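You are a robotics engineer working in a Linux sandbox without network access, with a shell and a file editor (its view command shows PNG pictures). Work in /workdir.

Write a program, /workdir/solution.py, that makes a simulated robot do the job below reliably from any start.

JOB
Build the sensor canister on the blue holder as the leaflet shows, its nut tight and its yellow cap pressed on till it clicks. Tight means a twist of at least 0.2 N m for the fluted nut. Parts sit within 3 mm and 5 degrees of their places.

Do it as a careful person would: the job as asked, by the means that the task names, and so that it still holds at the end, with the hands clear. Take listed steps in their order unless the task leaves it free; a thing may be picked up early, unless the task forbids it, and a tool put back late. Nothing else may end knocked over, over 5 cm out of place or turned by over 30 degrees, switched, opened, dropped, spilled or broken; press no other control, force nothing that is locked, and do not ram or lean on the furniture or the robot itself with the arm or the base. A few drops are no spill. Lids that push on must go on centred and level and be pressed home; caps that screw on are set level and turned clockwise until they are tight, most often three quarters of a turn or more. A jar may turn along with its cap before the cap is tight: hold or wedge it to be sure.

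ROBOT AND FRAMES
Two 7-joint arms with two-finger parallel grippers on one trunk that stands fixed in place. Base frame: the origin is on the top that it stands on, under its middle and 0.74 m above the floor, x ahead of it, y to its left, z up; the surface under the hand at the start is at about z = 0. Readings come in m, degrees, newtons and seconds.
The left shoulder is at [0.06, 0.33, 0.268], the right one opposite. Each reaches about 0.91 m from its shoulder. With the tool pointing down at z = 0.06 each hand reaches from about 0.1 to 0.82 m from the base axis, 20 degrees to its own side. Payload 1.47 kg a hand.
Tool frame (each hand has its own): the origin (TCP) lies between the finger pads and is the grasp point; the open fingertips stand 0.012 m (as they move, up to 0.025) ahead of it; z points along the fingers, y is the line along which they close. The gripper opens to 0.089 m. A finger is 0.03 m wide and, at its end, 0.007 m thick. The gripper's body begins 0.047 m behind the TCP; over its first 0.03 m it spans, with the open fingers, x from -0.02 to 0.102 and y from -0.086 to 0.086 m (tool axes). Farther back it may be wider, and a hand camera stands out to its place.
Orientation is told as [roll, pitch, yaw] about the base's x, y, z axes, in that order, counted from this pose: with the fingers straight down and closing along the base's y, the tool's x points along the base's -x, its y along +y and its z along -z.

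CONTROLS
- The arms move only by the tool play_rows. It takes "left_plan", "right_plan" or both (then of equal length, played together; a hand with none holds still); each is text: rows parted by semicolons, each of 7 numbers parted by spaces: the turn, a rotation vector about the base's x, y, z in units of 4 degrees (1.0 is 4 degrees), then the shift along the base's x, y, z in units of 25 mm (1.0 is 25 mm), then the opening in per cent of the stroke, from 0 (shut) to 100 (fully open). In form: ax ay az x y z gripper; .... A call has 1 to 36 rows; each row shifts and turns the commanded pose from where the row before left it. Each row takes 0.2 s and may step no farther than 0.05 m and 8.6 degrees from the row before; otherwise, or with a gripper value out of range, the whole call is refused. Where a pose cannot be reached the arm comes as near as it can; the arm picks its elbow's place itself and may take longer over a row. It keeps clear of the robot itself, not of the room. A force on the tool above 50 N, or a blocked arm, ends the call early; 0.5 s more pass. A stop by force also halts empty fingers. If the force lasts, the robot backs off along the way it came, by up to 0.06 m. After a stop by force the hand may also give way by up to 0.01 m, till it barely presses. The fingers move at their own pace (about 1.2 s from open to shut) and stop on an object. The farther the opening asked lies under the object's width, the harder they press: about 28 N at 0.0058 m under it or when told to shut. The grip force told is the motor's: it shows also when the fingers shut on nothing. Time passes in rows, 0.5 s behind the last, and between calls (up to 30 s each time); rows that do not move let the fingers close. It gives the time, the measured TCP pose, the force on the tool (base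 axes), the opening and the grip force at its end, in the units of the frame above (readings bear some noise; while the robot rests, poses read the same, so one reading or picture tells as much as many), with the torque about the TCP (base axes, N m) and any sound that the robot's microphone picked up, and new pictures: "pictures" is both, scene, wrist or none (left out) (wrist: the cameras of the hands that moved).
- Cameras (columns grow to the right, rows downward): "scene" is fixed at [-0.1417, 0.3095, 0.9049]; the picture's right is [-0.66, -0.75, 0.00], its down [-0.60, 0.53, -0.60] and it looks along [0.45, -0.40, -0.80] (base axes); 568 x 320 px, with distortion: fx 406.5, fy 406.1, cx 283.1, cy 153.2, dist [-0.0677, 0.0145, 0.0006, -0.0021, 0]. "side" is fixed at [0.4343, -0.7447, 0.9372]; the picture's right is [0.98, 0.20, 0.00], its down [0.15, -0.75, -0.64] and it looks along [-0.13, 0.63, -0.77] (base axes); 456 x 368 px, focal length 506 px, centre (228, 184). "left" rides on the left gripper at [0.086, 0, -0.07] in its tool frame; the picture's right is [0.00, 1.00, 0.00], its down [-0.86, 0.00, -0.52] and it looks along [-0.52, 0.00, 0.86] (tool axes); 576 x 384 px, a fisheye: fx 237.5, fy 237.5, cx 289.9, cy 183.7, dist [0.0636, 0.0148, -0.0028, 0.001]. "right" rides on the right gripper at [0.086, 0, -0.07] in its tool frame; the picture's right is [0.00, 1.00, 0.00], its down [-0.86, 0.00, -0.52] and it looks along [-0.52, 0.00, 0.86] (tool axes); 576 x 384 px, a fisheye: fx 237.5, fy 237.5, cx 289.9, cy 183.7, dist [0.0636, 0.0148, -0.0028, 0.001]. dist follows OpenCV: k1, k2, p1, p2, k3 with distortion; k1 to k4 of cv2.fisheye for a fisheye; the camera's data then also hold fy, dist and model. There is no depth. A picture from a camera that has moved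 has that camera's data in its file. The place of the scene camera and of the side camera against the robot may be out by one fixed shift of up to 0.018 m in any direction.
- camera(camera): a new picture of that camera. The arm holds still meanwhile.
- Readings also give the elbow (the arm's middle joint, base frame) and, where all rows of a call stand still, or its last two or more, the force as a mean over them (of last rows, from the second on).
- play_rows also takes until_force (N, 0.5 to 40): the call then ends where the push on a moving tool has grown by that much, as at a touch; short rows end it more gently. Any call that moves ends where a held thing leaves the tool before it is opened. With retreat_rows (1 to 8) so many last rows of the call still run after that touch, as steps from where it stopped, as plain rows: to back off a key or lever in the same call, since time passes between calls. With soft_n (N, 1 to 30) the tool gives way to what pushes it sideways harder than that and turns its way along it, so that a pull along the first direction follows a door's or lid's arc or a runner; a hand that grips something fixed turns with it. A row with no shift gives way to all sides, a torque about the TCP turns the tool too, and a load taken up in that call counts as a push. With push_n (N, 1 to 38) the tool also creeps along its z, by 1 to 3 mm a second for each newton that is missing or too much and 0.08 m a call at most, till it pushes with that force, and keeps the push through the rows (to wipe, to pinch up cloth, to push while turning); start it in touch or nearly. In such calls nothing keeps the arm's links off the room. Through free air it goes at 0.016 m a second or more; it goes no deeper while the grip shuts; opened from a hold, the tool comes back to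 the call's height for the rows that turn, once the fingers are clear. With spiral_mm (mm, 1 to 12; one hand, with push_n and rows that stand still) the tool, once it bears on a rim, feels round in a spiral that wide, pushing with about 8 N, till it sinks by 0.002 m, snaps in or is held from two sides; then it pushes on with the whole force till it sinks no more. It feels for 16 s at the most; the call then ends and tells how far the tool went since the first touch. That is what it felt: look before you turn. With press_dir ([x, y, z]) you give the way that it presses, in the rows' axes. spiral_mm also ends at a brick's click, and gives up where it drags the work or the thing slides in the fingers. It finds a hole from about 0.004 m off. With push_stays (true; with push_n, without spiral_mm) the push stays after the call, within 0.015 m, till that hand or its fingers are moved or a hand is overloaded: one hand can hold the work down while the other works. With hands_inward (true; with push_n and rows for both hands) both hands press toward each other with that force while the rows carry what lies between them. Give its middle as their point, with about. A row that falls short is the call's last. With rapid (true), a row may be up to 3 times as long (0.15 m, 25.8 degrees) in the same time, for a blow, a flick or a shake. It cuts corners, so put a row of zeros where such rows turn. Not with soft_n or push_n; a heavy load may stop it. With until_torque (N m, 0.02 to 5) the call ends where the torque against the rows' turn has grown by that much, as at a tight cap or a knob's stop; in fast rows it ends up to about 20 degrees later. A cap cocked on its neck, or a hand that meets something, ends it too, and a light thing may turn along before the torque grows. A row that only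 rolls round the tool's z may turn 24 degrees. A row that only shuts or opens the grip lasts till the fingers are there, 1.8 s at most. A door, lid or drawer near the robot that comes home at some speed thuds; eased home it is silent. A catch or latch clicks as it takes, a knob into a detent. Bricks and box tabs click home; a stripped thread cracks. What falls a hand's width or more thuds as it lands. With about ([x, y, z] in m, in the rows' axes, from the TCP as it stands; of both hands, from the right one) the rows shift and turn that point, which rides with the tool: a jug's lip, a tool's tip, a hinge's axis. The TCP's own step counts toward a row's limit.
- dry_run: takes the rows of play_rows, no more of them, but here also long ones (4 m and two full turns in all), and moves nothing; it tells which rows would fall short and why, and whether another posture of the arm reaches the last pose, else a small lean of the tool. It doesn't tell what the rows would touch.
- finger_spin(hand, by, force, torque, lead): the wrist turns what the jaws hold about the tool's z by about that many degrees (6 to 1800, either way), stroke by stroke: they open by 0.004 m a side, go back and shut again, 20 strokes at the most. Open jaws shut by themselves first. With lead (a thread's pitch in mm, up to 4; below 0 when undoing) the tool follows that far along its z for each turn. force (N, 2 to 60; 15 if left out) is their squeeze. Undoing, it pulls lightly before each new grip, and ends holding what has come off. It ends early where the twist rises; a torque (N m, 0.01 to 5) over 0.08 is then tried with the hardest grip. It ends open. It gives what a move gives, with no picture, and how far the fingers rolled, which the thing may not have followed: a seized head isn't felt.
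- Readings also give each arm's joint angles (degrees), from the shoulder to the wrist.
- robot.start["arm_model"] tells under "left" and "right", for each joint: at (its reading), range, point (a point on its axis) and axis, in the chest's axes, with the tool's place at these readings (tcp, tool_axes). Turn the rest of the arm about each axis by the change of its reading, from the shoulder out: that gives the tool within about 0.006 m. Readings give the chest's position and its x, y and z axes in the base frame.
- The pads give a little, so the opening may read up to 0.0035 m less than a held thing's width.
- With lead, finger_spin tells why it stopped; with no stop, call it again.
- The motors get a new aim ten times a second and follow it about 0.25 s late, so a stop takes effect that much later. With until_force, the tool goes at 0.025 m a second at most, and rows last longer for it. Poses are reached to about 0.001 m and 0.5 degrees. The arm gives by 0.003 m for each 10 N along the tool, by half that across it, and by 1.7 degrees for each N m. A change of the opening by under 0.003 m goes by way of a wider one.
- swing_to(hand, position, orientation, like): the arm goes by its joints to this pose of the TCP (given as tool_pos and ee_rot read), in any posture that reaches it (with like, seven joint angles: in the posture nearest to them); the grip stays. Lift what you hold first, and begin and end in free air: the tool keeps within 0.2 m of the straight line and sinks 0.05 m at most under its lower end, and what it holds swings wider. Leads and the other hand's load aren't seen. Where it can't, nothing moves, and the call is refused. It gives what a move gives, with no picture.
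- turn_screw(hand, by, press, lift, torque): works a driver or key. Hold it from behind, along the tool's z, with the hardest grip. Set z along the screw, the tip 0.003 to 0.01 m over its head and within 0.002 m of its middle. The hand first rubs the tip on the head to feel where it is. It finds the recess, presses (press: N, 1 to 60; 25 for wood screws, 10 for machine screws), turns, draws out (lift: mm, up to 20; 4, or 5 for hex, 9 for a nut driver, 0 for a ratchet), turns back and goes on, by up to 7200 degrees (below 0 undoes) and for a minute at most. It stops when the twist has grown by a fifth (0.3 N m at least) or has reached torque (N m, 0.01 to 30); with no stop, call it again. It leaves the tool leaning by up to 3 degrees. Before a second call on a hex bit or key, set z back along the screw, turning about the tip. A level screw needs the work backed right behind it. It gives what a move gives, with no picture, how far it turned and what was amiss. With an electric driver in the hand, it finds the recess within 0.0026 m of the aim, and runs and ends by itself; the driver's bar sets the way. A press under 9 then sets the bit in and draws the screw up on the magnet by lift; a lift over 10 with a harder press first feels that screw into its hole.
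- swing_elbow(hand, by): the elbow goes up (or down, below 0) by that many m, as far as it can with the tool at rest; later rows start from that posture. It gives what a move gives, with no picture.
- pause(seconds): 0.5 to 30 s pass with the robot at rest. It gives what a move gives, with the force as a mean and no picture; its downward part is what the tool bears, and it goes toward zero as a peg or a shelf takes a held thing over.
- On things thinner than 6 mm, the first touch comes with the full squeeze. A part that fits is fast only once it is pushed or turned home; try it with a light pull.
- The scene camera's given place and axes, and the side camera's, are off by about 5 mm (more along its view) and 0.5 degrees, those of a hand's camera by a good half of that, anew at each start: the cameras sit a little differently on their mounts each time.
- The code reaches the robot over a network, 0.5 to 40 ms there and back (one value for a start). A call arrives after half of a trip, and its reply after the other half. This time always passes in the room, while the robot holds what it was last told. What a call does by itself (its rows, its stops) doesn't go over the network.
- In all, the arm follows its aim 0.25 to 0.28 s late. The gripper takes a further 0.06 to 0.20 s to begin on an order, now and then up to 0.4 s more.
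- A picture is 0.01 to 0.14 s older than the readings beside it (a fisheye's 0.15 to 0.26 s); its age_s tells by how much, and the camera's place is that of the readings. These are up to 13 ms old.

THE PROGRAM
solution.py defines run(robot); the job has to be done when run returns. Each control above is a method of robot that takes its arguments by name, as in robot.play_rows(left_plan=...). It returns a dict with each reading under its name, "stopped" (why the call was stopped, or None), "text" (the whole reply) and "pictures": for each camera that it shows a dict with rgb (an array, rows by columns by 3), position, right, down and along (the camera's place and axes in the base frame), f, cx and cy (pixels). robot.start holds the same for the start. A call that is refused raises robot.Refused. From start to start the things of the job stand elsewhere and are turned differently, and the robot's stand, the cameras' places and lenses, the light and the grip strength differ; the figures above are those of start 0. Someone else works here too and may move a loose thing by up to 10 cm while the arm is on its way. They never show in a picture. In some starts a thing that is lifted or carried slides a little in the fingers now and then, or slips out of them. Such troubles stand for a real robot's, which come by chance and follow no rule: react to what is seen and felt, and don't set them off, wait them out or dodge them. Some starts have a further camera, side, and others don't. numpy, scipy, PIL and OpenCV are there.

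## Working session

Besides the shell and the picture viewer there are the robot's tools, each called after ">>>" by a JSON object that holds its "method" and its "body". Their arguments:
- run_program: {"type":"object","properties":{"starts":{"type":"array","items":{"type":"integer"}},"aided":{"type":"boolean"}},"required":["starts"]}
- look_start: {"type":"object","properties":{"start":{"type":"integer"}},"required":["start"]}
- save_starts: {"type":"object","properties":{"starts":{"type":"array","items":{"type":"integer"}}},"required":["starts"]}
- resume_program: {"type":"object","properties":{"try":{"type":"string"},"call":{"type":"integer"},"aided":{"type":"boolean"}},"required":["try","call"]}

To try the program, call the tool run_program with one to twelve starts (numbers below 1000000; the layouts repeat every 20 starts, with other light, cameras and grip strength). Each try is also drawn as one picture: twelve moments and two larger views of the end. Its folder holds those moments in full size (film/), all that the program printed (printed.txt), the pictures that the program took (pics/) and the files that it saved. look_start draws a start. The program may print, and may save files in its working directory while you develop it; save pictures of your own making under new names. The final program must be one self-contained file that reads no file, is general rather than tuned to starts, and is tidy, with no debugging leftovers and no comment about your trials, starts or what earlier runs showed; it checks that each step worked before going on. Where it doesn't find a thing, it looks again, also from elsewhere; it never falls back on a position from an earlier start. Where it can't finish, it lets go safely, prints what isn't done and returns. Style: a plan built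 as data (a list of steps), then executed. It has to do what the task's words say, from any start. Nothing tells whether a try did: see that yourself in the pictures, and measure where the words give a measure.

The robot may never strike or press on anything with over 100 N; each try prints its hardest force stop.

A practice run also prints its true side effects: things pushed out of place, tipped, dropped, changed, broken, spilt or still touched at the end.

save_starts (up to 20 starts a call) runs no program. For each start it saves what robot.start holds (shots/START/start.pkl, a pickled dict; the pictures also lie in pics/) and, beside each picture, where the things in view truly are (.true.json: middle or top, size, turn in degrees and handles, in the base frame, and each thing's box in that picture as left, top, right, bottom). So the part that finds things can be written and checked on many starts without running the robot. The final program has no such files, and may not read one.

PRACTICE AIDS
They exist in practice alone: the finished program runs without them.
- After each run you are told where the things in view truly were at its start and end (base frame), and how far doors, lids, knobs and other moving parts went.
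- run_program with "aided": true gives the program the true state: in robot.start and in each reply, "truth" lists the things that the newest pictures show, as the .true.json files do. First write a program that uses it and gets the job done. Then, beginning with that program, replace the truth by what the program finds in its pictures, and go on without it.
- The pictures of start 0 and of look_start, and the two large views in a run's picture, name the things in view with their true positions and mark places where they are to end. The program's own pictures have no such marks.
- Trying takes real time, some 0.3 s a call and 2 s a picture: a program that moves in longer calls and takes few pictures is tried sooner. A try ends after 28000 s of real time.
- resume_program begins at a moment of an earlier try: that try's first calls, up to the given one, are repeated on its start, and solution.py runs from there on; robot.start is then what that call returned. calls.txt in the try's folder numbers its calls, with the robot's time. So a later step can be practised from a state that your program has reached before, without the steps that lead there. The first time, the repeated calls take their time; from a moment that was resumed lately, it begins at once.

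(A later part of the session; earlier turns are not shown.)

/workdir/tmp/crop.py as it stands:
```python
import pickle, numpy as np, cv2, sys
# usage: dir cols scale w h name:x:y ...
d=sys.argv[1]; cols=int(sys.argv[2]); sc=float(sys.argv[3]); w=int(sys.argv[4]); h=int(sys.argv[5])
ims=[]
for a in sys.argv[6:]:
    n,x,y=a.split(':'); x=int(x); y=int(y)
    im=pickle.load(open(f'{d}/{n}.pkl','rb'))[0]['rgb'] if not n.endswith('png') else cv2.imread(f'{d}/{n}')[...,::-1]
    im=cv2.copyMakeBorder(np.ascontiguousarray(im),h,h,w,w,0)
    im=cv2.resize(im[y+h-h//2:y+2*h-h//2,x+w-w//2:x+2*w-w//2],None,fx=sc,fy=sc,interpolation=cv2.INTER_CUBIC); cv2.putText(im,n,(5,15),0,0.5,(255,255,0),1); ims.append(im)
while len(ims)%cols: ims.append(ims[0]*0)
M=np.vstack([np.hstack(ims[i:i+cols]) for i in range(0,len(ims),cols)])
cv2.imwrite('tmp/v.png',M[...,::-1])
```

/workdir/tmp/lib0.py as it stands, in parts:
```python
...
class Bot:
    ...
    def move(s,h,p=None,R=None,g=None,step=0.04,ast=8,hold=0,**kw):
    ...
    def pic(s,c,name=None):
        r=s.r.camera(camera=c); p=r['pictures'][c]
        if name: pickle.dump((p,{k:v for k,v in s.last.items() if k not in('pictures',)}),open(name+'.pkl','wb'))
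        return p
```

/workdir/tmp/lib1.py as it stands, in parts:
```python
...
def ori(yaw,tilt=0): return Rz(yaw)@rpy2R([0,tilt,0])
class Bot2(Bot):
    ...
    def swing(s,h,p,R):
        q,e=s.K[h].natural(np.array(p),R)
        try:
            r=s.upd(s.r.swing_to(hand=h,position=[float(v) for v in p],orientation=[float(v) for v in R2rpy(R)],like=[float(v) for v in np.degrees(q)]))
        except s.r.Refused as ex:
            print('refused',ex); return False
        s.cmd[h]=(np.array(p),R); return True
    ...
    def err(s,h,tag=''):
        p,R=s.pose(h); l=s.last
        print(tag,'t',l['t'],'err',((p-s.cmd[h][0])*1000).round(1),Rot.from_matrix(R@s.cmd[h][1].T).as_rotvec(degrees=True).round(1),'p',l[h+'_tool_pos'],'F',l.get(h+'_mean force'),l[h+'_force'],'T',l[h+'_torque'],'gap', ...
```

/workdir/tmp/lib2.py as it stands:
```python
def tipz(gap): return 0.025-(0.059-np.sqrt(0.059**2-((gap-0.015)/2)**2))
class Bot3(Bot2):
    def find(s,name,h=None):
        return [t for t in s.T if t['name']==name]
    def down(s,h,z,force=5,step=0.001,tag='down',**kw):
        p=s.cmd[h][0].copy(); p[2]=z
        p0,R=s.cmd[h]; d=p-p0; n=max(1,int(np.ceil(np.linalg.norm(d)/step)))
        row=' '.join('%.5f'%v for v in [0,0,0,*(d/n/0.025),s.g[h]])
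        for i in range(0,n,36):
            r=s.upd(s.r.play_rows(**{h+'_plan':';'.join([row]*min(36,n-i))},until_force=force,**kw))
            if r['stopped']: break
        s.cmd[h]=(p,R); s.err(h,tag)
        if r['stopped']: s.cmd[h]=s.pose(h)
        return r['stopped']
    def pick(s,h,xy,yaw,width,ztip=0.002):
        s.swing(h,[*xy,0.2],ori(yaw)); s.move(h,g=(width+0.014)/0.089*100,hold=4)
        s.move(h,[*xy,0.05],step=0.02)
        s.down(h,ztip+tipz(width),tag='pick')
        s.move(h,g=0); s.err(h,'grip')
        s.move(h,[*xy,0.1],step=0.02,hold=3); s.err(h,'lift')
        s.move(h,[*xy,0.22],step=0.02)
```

>>> {"method": "resume_program", "body": {"try": "009_start4", "call": 273, "aided": true}}

```text
start 4: the program ran to its end; ended at 829 s after 14 calls; force stops 0; side effects: none; picture: runs/010_start4/film.png
truly, at the start (base frame, m): canister foot middle [0.384, 0.285, 0.079], turned -74.0 degrees; ballast disc middle [0.094, 0.117, 0.006], turned 170.0 degrees; ballast disc middle [0.367, 0.068, 0.006], turned -42.0 degrees; nylon spacer middle [0.357, 0.134, 0.005], turned 160.0 degrees; ring battery middle [0.26, -0.077, 0.007], turned -148.0 degrees; logger board middle [0.22, 0.021, 0.006], turned 33.0 degrees; force stave middle [0.392, -0.2, 0.054], turned -90.0 degrees; force stave middle [0.392, -0.255, 0.054], turned -90.0 degrees; force stave middle [0.392, -0.31, 0.054], turned -90.0 degrees; force stave middle [0.452, -0.2, 0.054], turned -90.0 degrees; force stave middle [0.452, -0.255, 0.054], turned -90.0 degrees; force stave middle [0.452, -0.31, 0.054], turned -90.0 degrees; canister lid middle [0.436, -0.05, 0.012], turned 66.0 degrees; fluted nut middle [0.342, -0.158, 0.008], turned 136.0 degrees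; marker cap middle [0.324, -0.342, 0.008], turned 147.0 degrees; leaflet middle [0.619, -0.111, 0.133], turned -91.0 degrees
truly, at the end (base frame, m): canister foot middle [0.357, -0.05, 0.085], turned -29.0 degrees; ballast disc middle [0.357, -0.05, 0.052], turned 22.0 degrees; ring battery middle [0.356, -0.05, 0.075], turned -167.0 degrees; logger board middle [0.357, -0.05, 0.088], turned 54.0 degrees; force stave middle [0.383, -0.049, 0.068], turned 92.0 degrees; force stave middle [0.37, -0.027, 0.068], turned 152.0 degrees; force stave middle [0.343, -0.028, 0.068], turned -148.0 degrees; force stave middle [0.332, -0.05, 0.068], turned -88.0 degrees; force stave middle [0.345, -0.072, 0.068], turned -28.0 degrees; force stave middle [0.371, -0.072, 0.068], turned 32.0 degrees; canister lid middle [0.357, -0.049, 0.122], turned 68.0 degrees; fluted nut middle [0.357, -0.05, 0.142], turned 125.0 degrees; marker cap middle [0.324, -0.342, 0.008], turned 147.0 degrees; leaflet middle [0.619, -0.111, 0.133], turned -91.0 degrees; tennis ball middle [0.419, -0.448, 0.037], turned -87.0 degrees; small black tray middle [0.419, -0.448, 0.011], turned -90.0 degrees

[([0.357, -0.05, 0.085], -33.0, [0.006, 0.163])]
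spin t 787.5 err [0. 0. 0.] [0. 0. 0.] p [0.3561, -0.051, 0.1619] F [-0.09, 0.2, -0.1] [0.0, 0.8, -0.1] T [-0.02, -0.01, -0.01] gap 0.0388 0.0 None ['fingers rolled: 360.0', 'strokes: 3']
[-1.4, -0.4, 90.2] [14.0, -9.0, 29.0, 137.4, 5.0, 49.3, 129.4]
[([0.357, -0.05, 0.143], 151.0, [0.135, 0.151])]
[([0.357, -0.05, 0.085], -33.0, [0.006, 0.163])]
spin t 815.1 err [0. 0. 0.] [0. 0. 0.] p [0.3548, -0.0509, 0.1616] F [0.14, 0.02, 0.1] [0.5, -0.2, -0.7] T [-0.03, -0.01, 0.0] gap 0.0388 0.0 None ['fingers rolled: 360.0', 'strokes: 3']
[-1.2, -0.1, 89.9] [12.9, -8.9, 30.3, 137.2, 4.9, 49.8, 129.9]
[([0.357, -0.05, 0.142], 151.0, [0.134, 0.15])]
[([0.357, -0.05, 0.085], -33.0, [0.006, 0.163])]
spin t 828.6 err [0. 0. 0.] [0. 0. 0.] p [0.3555, -0.0506, 0.1616] F [0.02, -0.05, 0.19] [-0.4, -0.2, -0.8] T [-0.03, -0.01, -0.01] gap 0.0399 0.0 the twist at the wrist rose to the torque asked for ['fingers rolled: 10.0', 'strokes: 2', 'stopped: the twist at the wrist rose to the torque asked for']
[-0.8, -0.3, 59.3] [10.0, -8.8, 33.1, 136.7, 5.3, 50.3, 160.2]
[([0.357, -0.05, 0.142], 125.0, [0.134, 0.15])]
[([0.357, -0.05, 0.085], -29.0, [0.006, 0.163])]
t: 828.6
left_tool_pos: [0.3499, 0.4003, 0.2998]
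left_ee_rot: [-0.1, -0.1, -0.3]
left_force: [0.2, -0.5, -0.8]
left_mean force: [0.07, -0.13, -0.04]
left_torque: [-0.02, -0.03, -0.02]
left_finger_gap: 0.0887
left_finger_force: 0.0
left_joint angles: [-13.4, -35.9, -0.2, 136.9, 0.0, 78.8, 166.1]
left_elbow: [-0.0665, 0.3004, 0.5345]
right_tool_pos: [0.3555, -0.0506, 0.1616]
right_ee_rot: [-0.8, -0.3, 59.3]
right_force: [-0.4, -0.2, -0.8]
right_mean force: [0.02, -0.05, 0.19]
right_torque: [-0.03, -0.01, -0.01]
right_finger_gap: 0.0399
right_finger_force: 0.0
right_joint angles: [10.0, -8.8, 33.1, 136.7, 5.3, 50.3, 160.2]
right_elbow: [0.0557, -0.2985, 0.564]
chest position: [-0.0001, -0.0001, 0.2683]
chest axes: [[1.0, 0.0, 0.0], [0.0, 1.0, 0.0], [0.0, 0.0, 1.0]]
fingers rolled: 10.0
strokes: 2
stopped: the twist at the wrist rose to the torque asked for
['stopped', 'text', 't', 'left_tool_pos', 'left_ee_rot', 'left_force', 'left_mean force', 'left_torque', 'left_finger_gap', 'left_finger_force', 'left_joint angles', 'left_elbow', 'right_tool_pos', 'right_ee_rot', 'right_force', 'right_mean force', 'right_torque', 'right_finger_gap', 'right_finger_force', 'right_joint angles', 'right_elbow', 'chest position', 'chest axes', 'fingers rolled', 'strokes', 'truth', 'pictures']
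```

```bash
cd /workdir; tail -1 runs/010_start4/calls.txt; head -24 runs/010_start4/printed.txt | sed 's/ err \(\[[^]]*\]\) \[[^]]*\]//' | cut -c1-200
```

```text
287 828.7 s camera
spin t 675.8 p [0.3569, -0.0507, 0.1654] F [0.14, 0.01, 0.16] [0.0, -0.3, 0.2] T [-0.02, -0.02, -0.03] gap 0.0388 0.0 None ['fingers rolled: 360.0', 'strokes: 3']
[0.4, -0.1, 90.1] [29.0, -7.3, 13.8, 135.6, 2.7, 51.7, 131.0]
[([0.357, -0.05, 0.148], 151.0, [0.14, 0.156])]
[([0.357, -0.05, 0.085], -33.0, [0.006, 0.163])]
spin t 704.3 p [0.3575, -0.0503, 0.1649] F [0.01, 0.12, -0.18] [-0.4, 0.3, -0.4] T [0.02, -0.02, 0.04] gap 0.0388 0.1 None ['fingers rolled: 360.0', 'strokes: 3']
[0.1, -0.3, 90.1] [22.1, -7.6, 20.6, 135.8, 3.8, 51.2, 130.1]
[([0.357, -0.05, 0.147], 151.0, [0.139, 0.155])]
[([0.357, -0.05, 0.085], -33.0, [0.006, 0.163])]
spin t 732.3 p [0.3569, -0.05, 0.1639] F [-0.08, 0.32, 0.08] [-0.5, -0.2, -0.4] T [-0.02, 0.02, 0.02] gap 0.0388 0.1 None ['fingers rolled: 360.0', 'strokes: 3']
[-0.4, -0.5, 90.1] [17.8, -8.1, 25.0, 136.3, 4.5, 50.5, 129.7]
[([0.357, -0.05, 0.146], 151.0, [0.138, 0.154])]
[([0.357, -0.05, 0.085], -33.0, [0.006, 0.163])]
spin t 760.1 p [0.3563, -0.0502, 0.1627] F [0.04, -0.09, -0.08] [-0.2, -0.2, 0.0] T [0.01, 0.01, -0.01] gap 0.0388 0.0 None ['fingers rolled: 360.0', 'strokes: 3']
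[-1.0, -0.6, 90.2] [15.4, -8.6, 27.6, 137.0, 4.9, 49.7, 129.4]
[([0.357, -0.05, 0.144], 151.0, [0.136, 0.152])]
[([0.357, -0.05, 0.085], -33.0, [0.006, 0.163])]
spin t 787.5 p [0.3561, -0.051, 0.1619] F [-0.09, 0.2, -0.1] [0.0, 0.8, -0.1] T [-0.02, -0.01, -0.01] gap 0.0388 0.0 None ['fingers rolled: 360.0', 'strokes: 3']
[-1.4, -0.4, 90.2] [14.0, -9.0, 29.0, 137.4, 5.0, 49.3, 129.4]
[([0.357, -0.05, 0.143], 151.0, [0.135, 0.151])]
[([0.357, -0.05, 0.085], -33.0, [0.006, 0.163])]
spin t 815.1 p [0.3548, -0.0509, 0.1616] F [0.14, 0.02, 0.1] [0.5, -0.2, -0.7] T [-0.03, -0.01, 0.0] gap 0.0388 0.0 None ['fingers rolled: 360.0', 'strokes: 3']
[-1.2, -0.1, 89.9] [12.9, -8.9, 30.3, 137.2, 4.9, 49.8, 129.9]
[([0.357, -0.05, 0.142], 151.0, [0.134, 0.15])]
[([0.357, -0.05, 0.085], -33.0, [0.006, 0.163])]
```

```bash
cd /workdir
cat tmp/lib0.py tmp/kin.py tmp/lib1.py tmp/lib2.py > solution.py; cat >> solution.py <<'E'
def run(robot):
    b=Bot3(robot); h='right'; b.g[h]=45
    H=np.array([0.357,-0.05,0])
    def tr(n): print([(t['centre'],t['yaw'],t['foot_top_z']) for t in b.last['truth'] if n in t['name']])
    b.swing(h,H+[0,0,0.23],ori(150)); b.move(h,H+[0,0,0.162],step=0.005); b.move(h,g=0,hold=2); b.err(h,'grip')
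    for i in range(1,16):
        b.move(h,R=ori(150-2*i),hold=3); b.err(h,'turn%d'%(2*i))
        if abs(b.last[h+'_torque'][2])>0.42: break
    b.pic(h); tr('nut'); tr('foot')
    b.move(h,g=45,hold=2); b.move(h,H+[0,0,0.23],step=0.01); b.pic(h); tr('nut'); tr('foot')
    b.swing(h,[0.324,-0.342,0.25],ori(180-10)); b.move(h,g=36,hold=3); b.swing(h,[0.324,-0.342,0.25],ori(-10))
    b.pick(h,[0.324,-0.342],-8,0.018,0.004); b.pic(h,'capA')
    b.swing(h,H+[0,0,0.22],ori(90)); b.move(h,H+[0,0,0.196],step=0.005,hold=1); b.err(h,'over')
    b.down(h,0.15,3,0.0005); b.pic(h,'capB'); tr('cap')
    for i in range(16):
        b.move(h,b.cmd[h][0]-[0,0,0.001],hold=3); b.err(h,'press')
        if b.last[h+'_mean force'][2]>30: break
    b.pic(h); tr('cap'); print(b.last['text'][-200:])
E
```

```text
(no output)
```

>>> {"method": "resume_program", "body": {"try": "010_start4", "call": 287, "aided": true}}

```text
start 4: the program ran to its end; ended at 918 s after 54 calls; force stops 0; side effects: can marker is still touched; picture: runs/011_start4/film.png
truly, at the start (base frame, m): canister foot middle [0.384, 0.285, 0.079], turned -74.0 degrees; ballast disc middle [0.094, 0.117, 0.006], turned 170.0 degrees; ballast disc middle [0.367, 0.068, 0.006], turned -42.0 degrees; nylon spacer middle [0.357, 0.134, 0.005], turned 160.0 degrees; ring battery middle [0.26, -0.077, 0.007], turned -148.0 degrees; logger board middle [0.22, 0.021, 0.006], turned 33.0 degrees; force stave middle [0.392, -0.2, 0.054], turned -90.0 degrees; force stave middle [0.392, -0.255, 0.054], turned -90.0 degrees; force stave middle [0.392, -0.31, 0.054], turned -90.0 degrees; force stave middle [0.452, -0.2, 0.054], turned -90.0 degrees; force stave middle [0.452, -0.255, 0.054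], turned -90.0 degrees; force stave middle [0.452, -0.31, 0.054], turned -90.0 degrees; canister lid middle [0.436, -0.05, 0.012], turned 66.0 degrees; fluted nut middle [0.342, -0.158, 0.008], turned 136.0 degrees; marker cap middle [0.324, -0.342, 0.008], turned 147.0 degrees; leaflet middle [0.619, -0.111, 0.133], turned -91.0 degrees
truly, at the end (base frame, m): canister foot middle [0.358, -0.049, 0.085], turned -33.0 degrees; ballast disc middle [0.357, -0.049, 0.052], turned 18.0 degrees; ring battery middle [0.357, -0.049, 0.075], turned -171.0 degrees; logger board middle [0.358, -0.049, 0.088], turned 50.0 degrees; force stave middle [0.384, -0.05, 0.068], turned 87.0 degrees; force stave middle [0.372, -0.027, 0.068], turned 147.0 degrees; force stave middle [0.346, -0.026, 0.068], turned -153.0 degrees; force stave middle [0.332, -0.048, 0.069], turned -93.0 degrees; force stave middle [0.344, -0.071, 0.069], turned -33.0 degrees; force stave middle [0.37, -0.072, 0.068], turned 27.0 degrees; canister lid middle [0.359, -0.048, 0.123], turned 63.0 degrees; fluted nut middle [0.359, -0.048, 0.142], turned 116.0 degrees; marker cap middle [0.359, -0.048, 0.163], turned -115.0 degrees; leaflet middle [0.619, -0.111, 0.133], turned -91.0 degrees; tennis ball middle [0.419, -0.448, 0.037], turned -87.0 degrees; small black tray middle [0.419, -0.448, 0.011], turned -90.0 degrees
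0.1  0. ] p [0.357, -0.0503, 0.1859] F [0.04, 0.13, 0.22] [0.4, 0.0, -0.2] T [-0.02, -0.02, 0.0] gap 0.018 23.5 None []
press t 901.7 err [-0.4 -0.7  0.2] [ 0.  -0.1  0. ] p [0.357, -0.0505, 0.1849] F [0.0, 0.04, 0.01] [0.4, -1.0, 0.5] T [0.05, 0.01, 0.02] gap 0.018 23.9 None []
press t 903.0 err [-0.6 -0.2  0.3] [ 0.  -0.1  0. ] p [0.3568, -0.05, 0.184] F [0.29, -0.56, 0.61] [0.0, -0.8, -0.1] T [0.01, -0.07, 0.02] gap 0.018 24.6 None []
press t 904.4 err [-0.5 -0.2  1.2] [ 0.  -0.1  0. ] p [0.3569, -0.05, 0.1839] F [0.43, -0.51, 2.46] [-0.5, -0.7, 2.2] T [-0.06, 0.03, 0.0] gap 0.018 23.8 None []
press t 905.7 err [-0.2  0.   2.2] [ 0.1 -0.1  0. ] p [0.3572, -0.0498, 0.1839] F [-0.46, -0.76, 4.17] [-0.3, -1.4, 3.8] T [-0.03, 0.01, 0.02] gap 0.018 24.1 None []
press t 907.1 err [0.1 0.4 3.3] [ 0.1 -0.2  0. ] p [0.3575, -0.0494, 0.184] F [-0.55, -0.91, 6.14] [-0.5, -0.9, 5.9] T [-0.01, 0.04, 0.01] gap 0.018 24.4 None []
press t 908.4 err [0.1 0.4 4.2] [ 0.2 -0.3  0. ] p [0.3575, -0.0494, 0.1839] F [-0.7, -1.09, 7.13] [0.0, -1.5, 7.7] T [-0.03, 0.03, 0.01] gap 0.018 24.1 None []
press t 909.8 err [0.4 0.6 5.2] [ 0.2 -0.3  0. ] p [0.3578, -0.0492, 0.1839] F [-0.8, -0.89, 8.87] [0.1, -1.5, 9.2] T [-0.03, 0.04, -0.02] gap 0.018 23.8 None []
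press t 911.1 err [0.5 0.5 5.2] [ 0.1 -0.1  0. ] p [0.3579, -0.0493, 0.1829] F [-1.77, -2.26, 10.04] [-1.0, -1.9, 9.8] T [-0.09, 0.14, 0.03] gap 0.018 24.4 None ['heard: snap']
press t 912.4 err [0.6 0.5 6.2] [ 0.2 -0.2  0. ] p [0.358, -0.0493, 0.1829] F [-2.09, -2.6, 11.67] [-1.6, -2.7, 11.1] T [-0.04, 0.15, 0.01] gap 0.018 23.9 None []
press t 913.8 err [0.8 0.7 7.2] [ 0.2 -0.2  0. ] p [0.3582, -0.0491, 0.1829] F [-2.67, -2.92, 12.96] [-2.7, -3.2, 13.0] T [-0.04, 0.09, 0.03] gap 0.018 24.0 None []
press t 915.1 err [0.6 0.5 8.1] [ 0.3 -0.3  0. ] p [0.358, -0.0493, 0.1828] F [-2.3, -2.84, 14.43] [-1.9, -2.6, 15.1] T [-0.08, 0.12, 0.0] gap 0.018 24.0 None []
press t 916.4 err [1.2 1.1 9.3] [ 0.3 -0.3  0.1] p [0.3586, -0.0487, 0.183] F [-3.34, -3.39, 16.57] [-3.6, -3.1, 15.8] T [-0.1, 0.13, 0.0] gap 0.018 24.0 None []
press t 917.8 err [1.3 1.3 9.9] [ 0.4 -0.4  0.1] p [0.3587, -0.0485, 0.1826] F [-3.35, -3.47, 17.48] [-3.9, -4.0, 17.1] T [-0.04, 0.1, 0.04] gap 0.018 23.9 None []
[([0.359, -0.048, 0.163], -115.0, [0.155, 0.172])]
0632, -0.3181, 0.5668]
right joints allow a turn about the tool's z of: [40.0, -310.0]
chest position: [-0.0001, -0.0001, 0.2683]
chest axes: [[1.0, 0.0, 0.0002], [0.0, 1.0, 0.0], [-0.0002, 0.0, 1.0]]
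```

```bash
cd /workdir; tail -1 runs/011_start4/calls.txt; head -24 runs/011_start4/printed.txt | sed 's/ err \(\[[^]]*\]\) / \1/; s/stopped in row.*/STOP/; s/\] \[[-0-9., ]*\] T/] T/' | cut -c1-170;  python3 tmp/crop.py runs/011_start4 3 2 200 200 capA:288:230 capB:288:230
```

```text
341 917.8 s camera
grip t 837.0 [-0.6  0.4 -0.1][-0.4 -0.  -0. ] p [0.3564, -0.0496, 0.1619] F [0.34, 0.33, 0.09] T [0.01, 0.0, 0.02] gap 0.026 22.8 None []
turn2 t 838.4 [-0.4  0.1 -0.1][-0.1  0.3 -0.1] p [0.3566, -0.0499, 0.1619] F [0.22, -0.3, 0.18] T [-0.08, 0.0, 0.01] gap 0.026 23.6 None []
turn4 t 839.7 [-0.3  0.3 -0.1][-0.1  0.3  0. ] p [0.3567, -0.0497, 0.1619] F [-0.85, -1.1, 0.14] T [-0.1, 0.07, 0.01] gap 0.026 23.6 None []
turn6 t 841.1 [-0.1 -0.1 -0.1][0.1 0.2 0.3] p [0.3569, -0.0501, 0.1619] F [-1.13, 0.69, 0.04] T [0.07, 0.04, 0.21] gap 0.026 24.5 None []
turn8 t 842.4 [ 0.2 -0.3 -0.2][0.1 0.2 0.5] p [0.3572, -0.0503, 0.1618] F [-0.07, 0.11, 0.29] T [-0.02, -0.03, 0.19] gap 0.026 23.8 None []
turn10 t 843.8 [ 0.1 -0.2 -0.2][0.1 0.2 0.4] p [0.3571, -0.0502, 0.1618] F [-0.01, 0.07, -0.18] T [-0.03, -0.02, 0.16] gap 0.026 23.9 None []
turn12 t 845.1 [ 0.  -0.1 -0.2][0.1 0.1 0.3] p [0.357, -0.0501, 0.1618] F [-0.09, 0.32, 0.18] T [0.0, 0.01, 0.15] gap 0.026 24.0 None []
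turn14 t 846.4 [ 0.  -0.1 -0.2][0.1 0.1 0.2] p [0.357, -0.0501, 0.1618] F [-0.07, -0.23, 0.01] T [-0.02, 0.02, 0.11] gap 0.026 23.7 None []
turn16 t 847.8 [ 0.  -0.1 -0.3][0.1 0.1 0.4] p [0.357, -0.0501, 0.1617] F [0.11, 0.17, -0.02] T [-0.03, -0.01, 0.15] gap 0.026 24.2 None []
turn18 t 849.1 [ 0.  -0.1 -0.3][ 0.1 -0.   0.3] p [0.357, -0.0501, 0.1617] F [-0.15, 0.21, 0.27] T [0.0, -0.03, 0.13] gap 0.026 24.1 None []
turn20 t 850.4 [ 0.4 -0.6 -0.2][0.2 0.1 0.5] p [0.3574, -0.0506, 0.1618] F [-1.08, 1.07, -0.05] T [0.03, 0.07, 0.11] gap 0.026 23.7 None []
turn22 t 851.8 [ 0.2 -0.4 -0.2][0.1 0.1 0.1] p [0.3572, -0.0504, 0.1618] F [0.92, -0.63, 0.04] T [-0.05, -0.09, 0.13] gap 0.026 23.9 None []
turn24 t 853.1 [ 0.2 -0.3 -0.3][0.2 0.1 0.4] p [0.3572, -0.0503, 0.1617] F [-0.04, 0.46, 0.32] T [0.0, 0.01, 0.19] gap 0.026 24.1 None []
turn26 t 854.5 [ 0.2 -0.4 -0.3][0.2 0.1 0.2] p [0.3572, -0.0504, 0.1617] F [0.01, 0.07, 0.29] T [-0.01, 0.05, 0.17] gap 0.026 24.1 None []
turn28 t 855.8 [ 0.1 -0.3 -0.3][0.2 0.1 0.4] p [0.3571, -0.0503, 0.1617] F [-0.17, 0.19, -0.09] T [0.0, -0.01, 0.17] gap 0.026 23.8 None []
turn30 t 857.2 [ 0.1 -0.2 -0.3][0.2 0.1 0.1] p [0.3571, -0.0502, 0.1617] F [0.24, 0.11, 0.2] T [-0.03, 0.04, 0.12] gap 0.026 23.7 None []
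[([0.357, -0.05, 0.142], 116.0, [0.134, 0.15])]
[([0.357, -0.05, 0.085], -33.0, [0.006, 0.163])]
[([0.357, -0.05, 0.142], 116.0, [0.134, 0.15])]
[([0.357, -0.05, 0.085], -33.0, [0.006, 0.163])]
pick t 878.7 [-0.1  0.  -1.1][ 0.1 -0.1 -0.1] p [0.3239, -0.342, 0.0279] F [0.01, -0.1, -0.02] T [0.01, 0.04, 0.01] gap 0.0315 0.0 None []
grip t 880.0 [-0.2  0.  -1.2][ 0.1 -0.1 -0.1] p [0.3238, -0.342, 0.0278] F [-0.01, -0.07, 0.17] T [-0.01, -0.01, 0.03] gap 0.018 23.6 None []
lift t 881.9 [ 0.  -1.  -0.9][ 0.1 -0.1 -0.1] p [0.324, -0.343, 0.0991] F [-0.07, -0.05, 0.23] T [0.0, 0.0, 0.0] gap 0.018 24.4 None []
over t 892.0 [0.2 0.2 0.1][-0.2 -0.1  0.1] p [0.3572, -0.0498, 0.1961] F [-0.07, -0.05, 0.23] T [0.02, 0.03, -0.03] gap 0.018 24.1 None []
```

View /workdir/tmp/v.png

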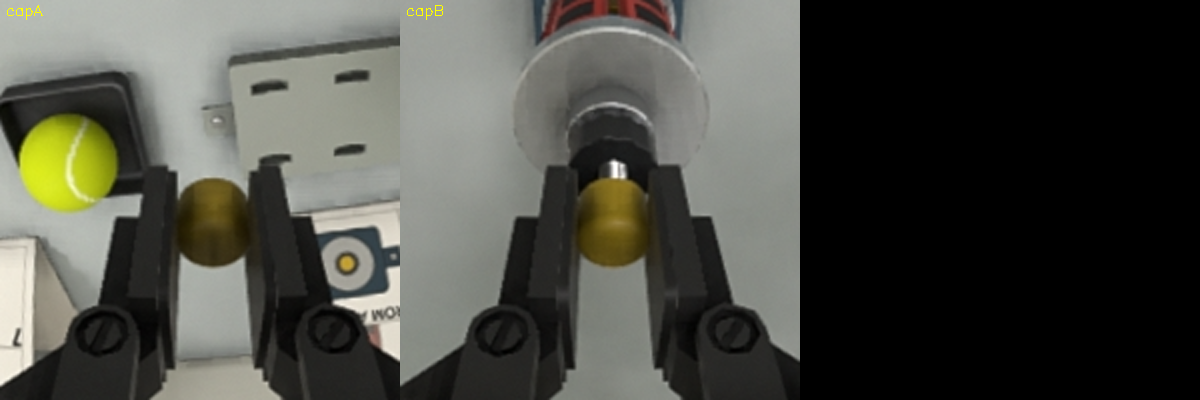

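```bash
cd /workdir; ls; ls tmp runs; cat tmp/lib0.py tmp/kin.py tmp/lib1.py tmp/lib2.py
```

```text
pics
runs
shots
solution.py
start0
tmp
runs:
002_start1
003_start2
004_start2
005_start4
006_start4
007_start4
008_start4
009_start4
010_start4
011_start4

tmp:
a.py
all_left_0.png
all_left_10.png
all_scene_0.png
all_scene_10.png
b.py
ba.py
c.py
cam0.py
crop.py
kin.py
lib0.py
lib1.py
lib2.py
mont.py
t.py
v.png
import numpy as np, cv2, pickle, json
from scipy.spatial.transform import Rotation as Rot
R0=np.diag([-1.,1,-1])
def rpy2R(r): return Rot.from_euler('xyz',r,degrees=True).as_matrix()@R0
def R2rpy(R): return Rot.from_matrix(R@R0).as_euler('xyz',degrees=True)
class Bot:
    def __init__(s,robot):
        s.r=robot; s.last=dict(robot.start); s.g={'left':100,'right':100}; s.n=0
        s.cmd={h:s.pose(h) for h in ('left','right')}
    def pose(s,h): return np.array(s.last[h+'_tool_pos']), rpy2R(s.last[h+'_ee_rot'])
    def upd(s,r):
        s.last.update(r); return r
    def show(s,h,tag=''):
        l=s.last
        print(tag,'t',l['t'],l[h+'_tool_pos'],l[h+'_ee_rot'],'F',l[h+'_force'],'T',l[h+'_torque'],'gap',l[h+'_finger_gap'],l[h+'_finger_force'],l[h+'_joint angles'],l['stopped'])
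    def move(s,h,p=None,R=None,g=None,step=0.04,ast=8,hold=0,**kw):
        p0,Rr=s.cmd[h]
        if p is None:p=p0
        if R is None:R=Rr
        if g is not None:s.g[h]=g
        rv=Rot.from_matrix(R@Rr.T).as_rotvec(degrees=True); d=np.array(p)-p0
        n=max(1,int(np.ceil(max(np.linalg.norm(d)/step,np.linalg.norm(rv)/ast))))
        row=' '.join('%.5f'%v for v in [*(rv/n/4),*(d/n/0.025),s.g[h]])
        rows=[row]*n+['0 0 0 0 0 0 %.2f'%s.g[h]]*hold
        for i in range(0,len(rows),36):
            r=s.upd(s.r.play_rows(**{h+'_plan':';'.join(rows[i:i+36])},**kw))
        s.cmd[h]=s.pose(h) if r['stopped'] else (np.array(p,float),R)
        return r
    def pic(s,c,name=None):
        r=s.r.camera(camera=c); p=r['pictures'][c]
        if name: pickle.dump((p,{k:v for k,v in s.last.items() if k not in('pictures',)}),open(name+'.pkl','wb'))
        return p
class Kin:
    def __init__(s, m, chest):
        s.at=np.radians(m['at']); s.lim=np.radians(m['range']); s.pt=np.array(m['point'])+chest
        s.ax=np.array(m['axis']); s.ax/=np.linalg.norm(s.ax,axis=1)[:,None]
        s.tcp=np.array(m['tcp'])+chest; s.R=Rot.from_matrix(np.array(m['tool_axes']).T).as_matrix()
    def fk(s,q):
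        R=np.eye(3); t=np.zeros(3); P=[];A=[]
        for i in range(7):
            P.append(R@s.pt[i]+t); A.append(R@s.ax[i])
            Ri=cv2.Rodrigues(s.ax[i]*(q[i]-s.at[i]))[0]
            t=t+R@(s.pt[i]-Ri@s.pt[i]); R=R@Ri
        return R@s.tcp+t,R@s.R,np.array(P),np.array(A)
    def ik(s,p,R,q0,free=(0,1,3,4,5,6)):
        q=np.array(q0,float); free=list(free)
        for _ in range(100):
            t,Rr,P,A=s.fk(q)
            e=np.r_[p-t,0.3*cv2.Rodrigues(R@Rr.T)[0].ravel()]
            if np.linalg.norm(e)<1e-5: break
            J=np.vstack([np.cross(A,t-P).T,0.3*A.T])[:,free]
            d=J.T@np.linalg.solve(J@J.T+1e-4*np.eye(6),e)
            q[free]+=d*min(1,0.4/np.abs(d).max())
        q[6]=(q[6]+np.pi)%(2*np.pi)-np.pi
        return q,np.linalg.norm(e)
    def natural(s,p,R):
        d=p-s.pt[0]; az=np.arctan2(d[1],d[0])*s.ax[0][2]
        return s.ik(p,R,[az,0,0,1.9,0,1.2,0])
CAM=np.array([0.086,0,-0.07])
def Rz(a): return Rot.from_euler('z',a,degrees=True).as_matrix()
def ori(yaw,tilt=0): return Rz(yaw)@rpy2R([0,tilt,0])
class Bot2(Bot):
    def __init__(s,robot):
        super().__init__(robot)
        s.K={h:Kin(robot.start['arm_model'][h],np.array([0,0,0.268])) for h in ('left','right')}
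    def swing(s,h,p,R):
        q,e=s.K[h].natural(np.array(p),R)
        try:
            r=s.upd(s.r.swing_to(hand=h,position=[float(v) for v in p],orientation=[float(v) for v in R2rpy(R)],like=[float(v) for v in np.degrees(q)]))
        except s.r.Refused as ex:
            print('refused',ex); return False
        s.cmd[h]=(np.array(p),R); return True
    def view(s,h,name,tgt,yaw,tilt,dist,ang,side=0):
        R=ori(yaw,tilt)
        a=np.radians(31.2+ang)
        d=R@np.array([-np.sin(a),np.tan(np.radians(side)),np.cos(a)]); d/=np.linalg.norm(d)
        p=np.array(tgt)-d*dist-R@CAM
        if s.swing(h,p,R):
            s.move(h,hold=1); s.pic(h,name)
    def err(s,h,tag=''):
        p,R=s.pose(h); l=s.last
        print(tag,'t',l['t'],'err',((p-s.cmd[h][0])*1000).round(1),Rot.from_matrix(R@s.cmd[h][1].T).as_rotvec(degrees=True).round(1),'p',l[h+'_tool_pos'],'F',l.get(h+'_mean force'),l[h+'_force'],'T',l[h+'_torque'],'gap',l[h+'_finger_gap'],l[h+'_finger_force'],l['stopped'],[x for x in l['text'].split('\n') if not x.startswith(('left_','right_','chest','t:','left joints','right joints'))])
def tipz(gap): return 0.025-(0.059-np.sqrt(0.059**2-((gap-0.015)/2)**2))
class Bot3(Bot2):
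    def find(s,name,h=None):
        return [t for t in s.T if t['name']==name]
    def down(s,h,z,force=5,step=0.001,tag='down',**kw):
        p=s.cmd[h][0].copy(); p[2]=z
        p0,R=s.cmd[h]; d=p-p0; n=max(1,int(np.ceil(np.linalg.norm(d)/step)))
        row=' '.join('%.5f'%v for v in [0,0,0,*(d/n/0.025),s.g[h]])
        for i in range(0,n,36):
            r=s.upd(s.r.play_rows(**{h+'_plan':';'.join([row]*min(36,n-i))},until_force=force,**kw))
            if r['stopped']: break
        s.cmd[h]=(p,R); s.err(h,tag)
        if r['stopped']: s.cmd[h]=s.pose(h)
        return r['stopped']
    def pick(s,h,xy,yaw,width,ztip=0.002):
        s.swing(h,[*xy,0.2],ori(yaw)); s.move(h,g=(width+0.014)/0.089*100,hold=4)
        s.move(h,[*xy,0.05],step=0.02)
        s.down(h,ztip+tipz(width),tag='pick')
        s.move(h,g=0); s.err(h,'grip')
        s.move(h,[*xy,0.1],step=0.02,hold=3); s.err(h,'lift')
        s.move(h,[*xy,0.22],step=0.02)
```

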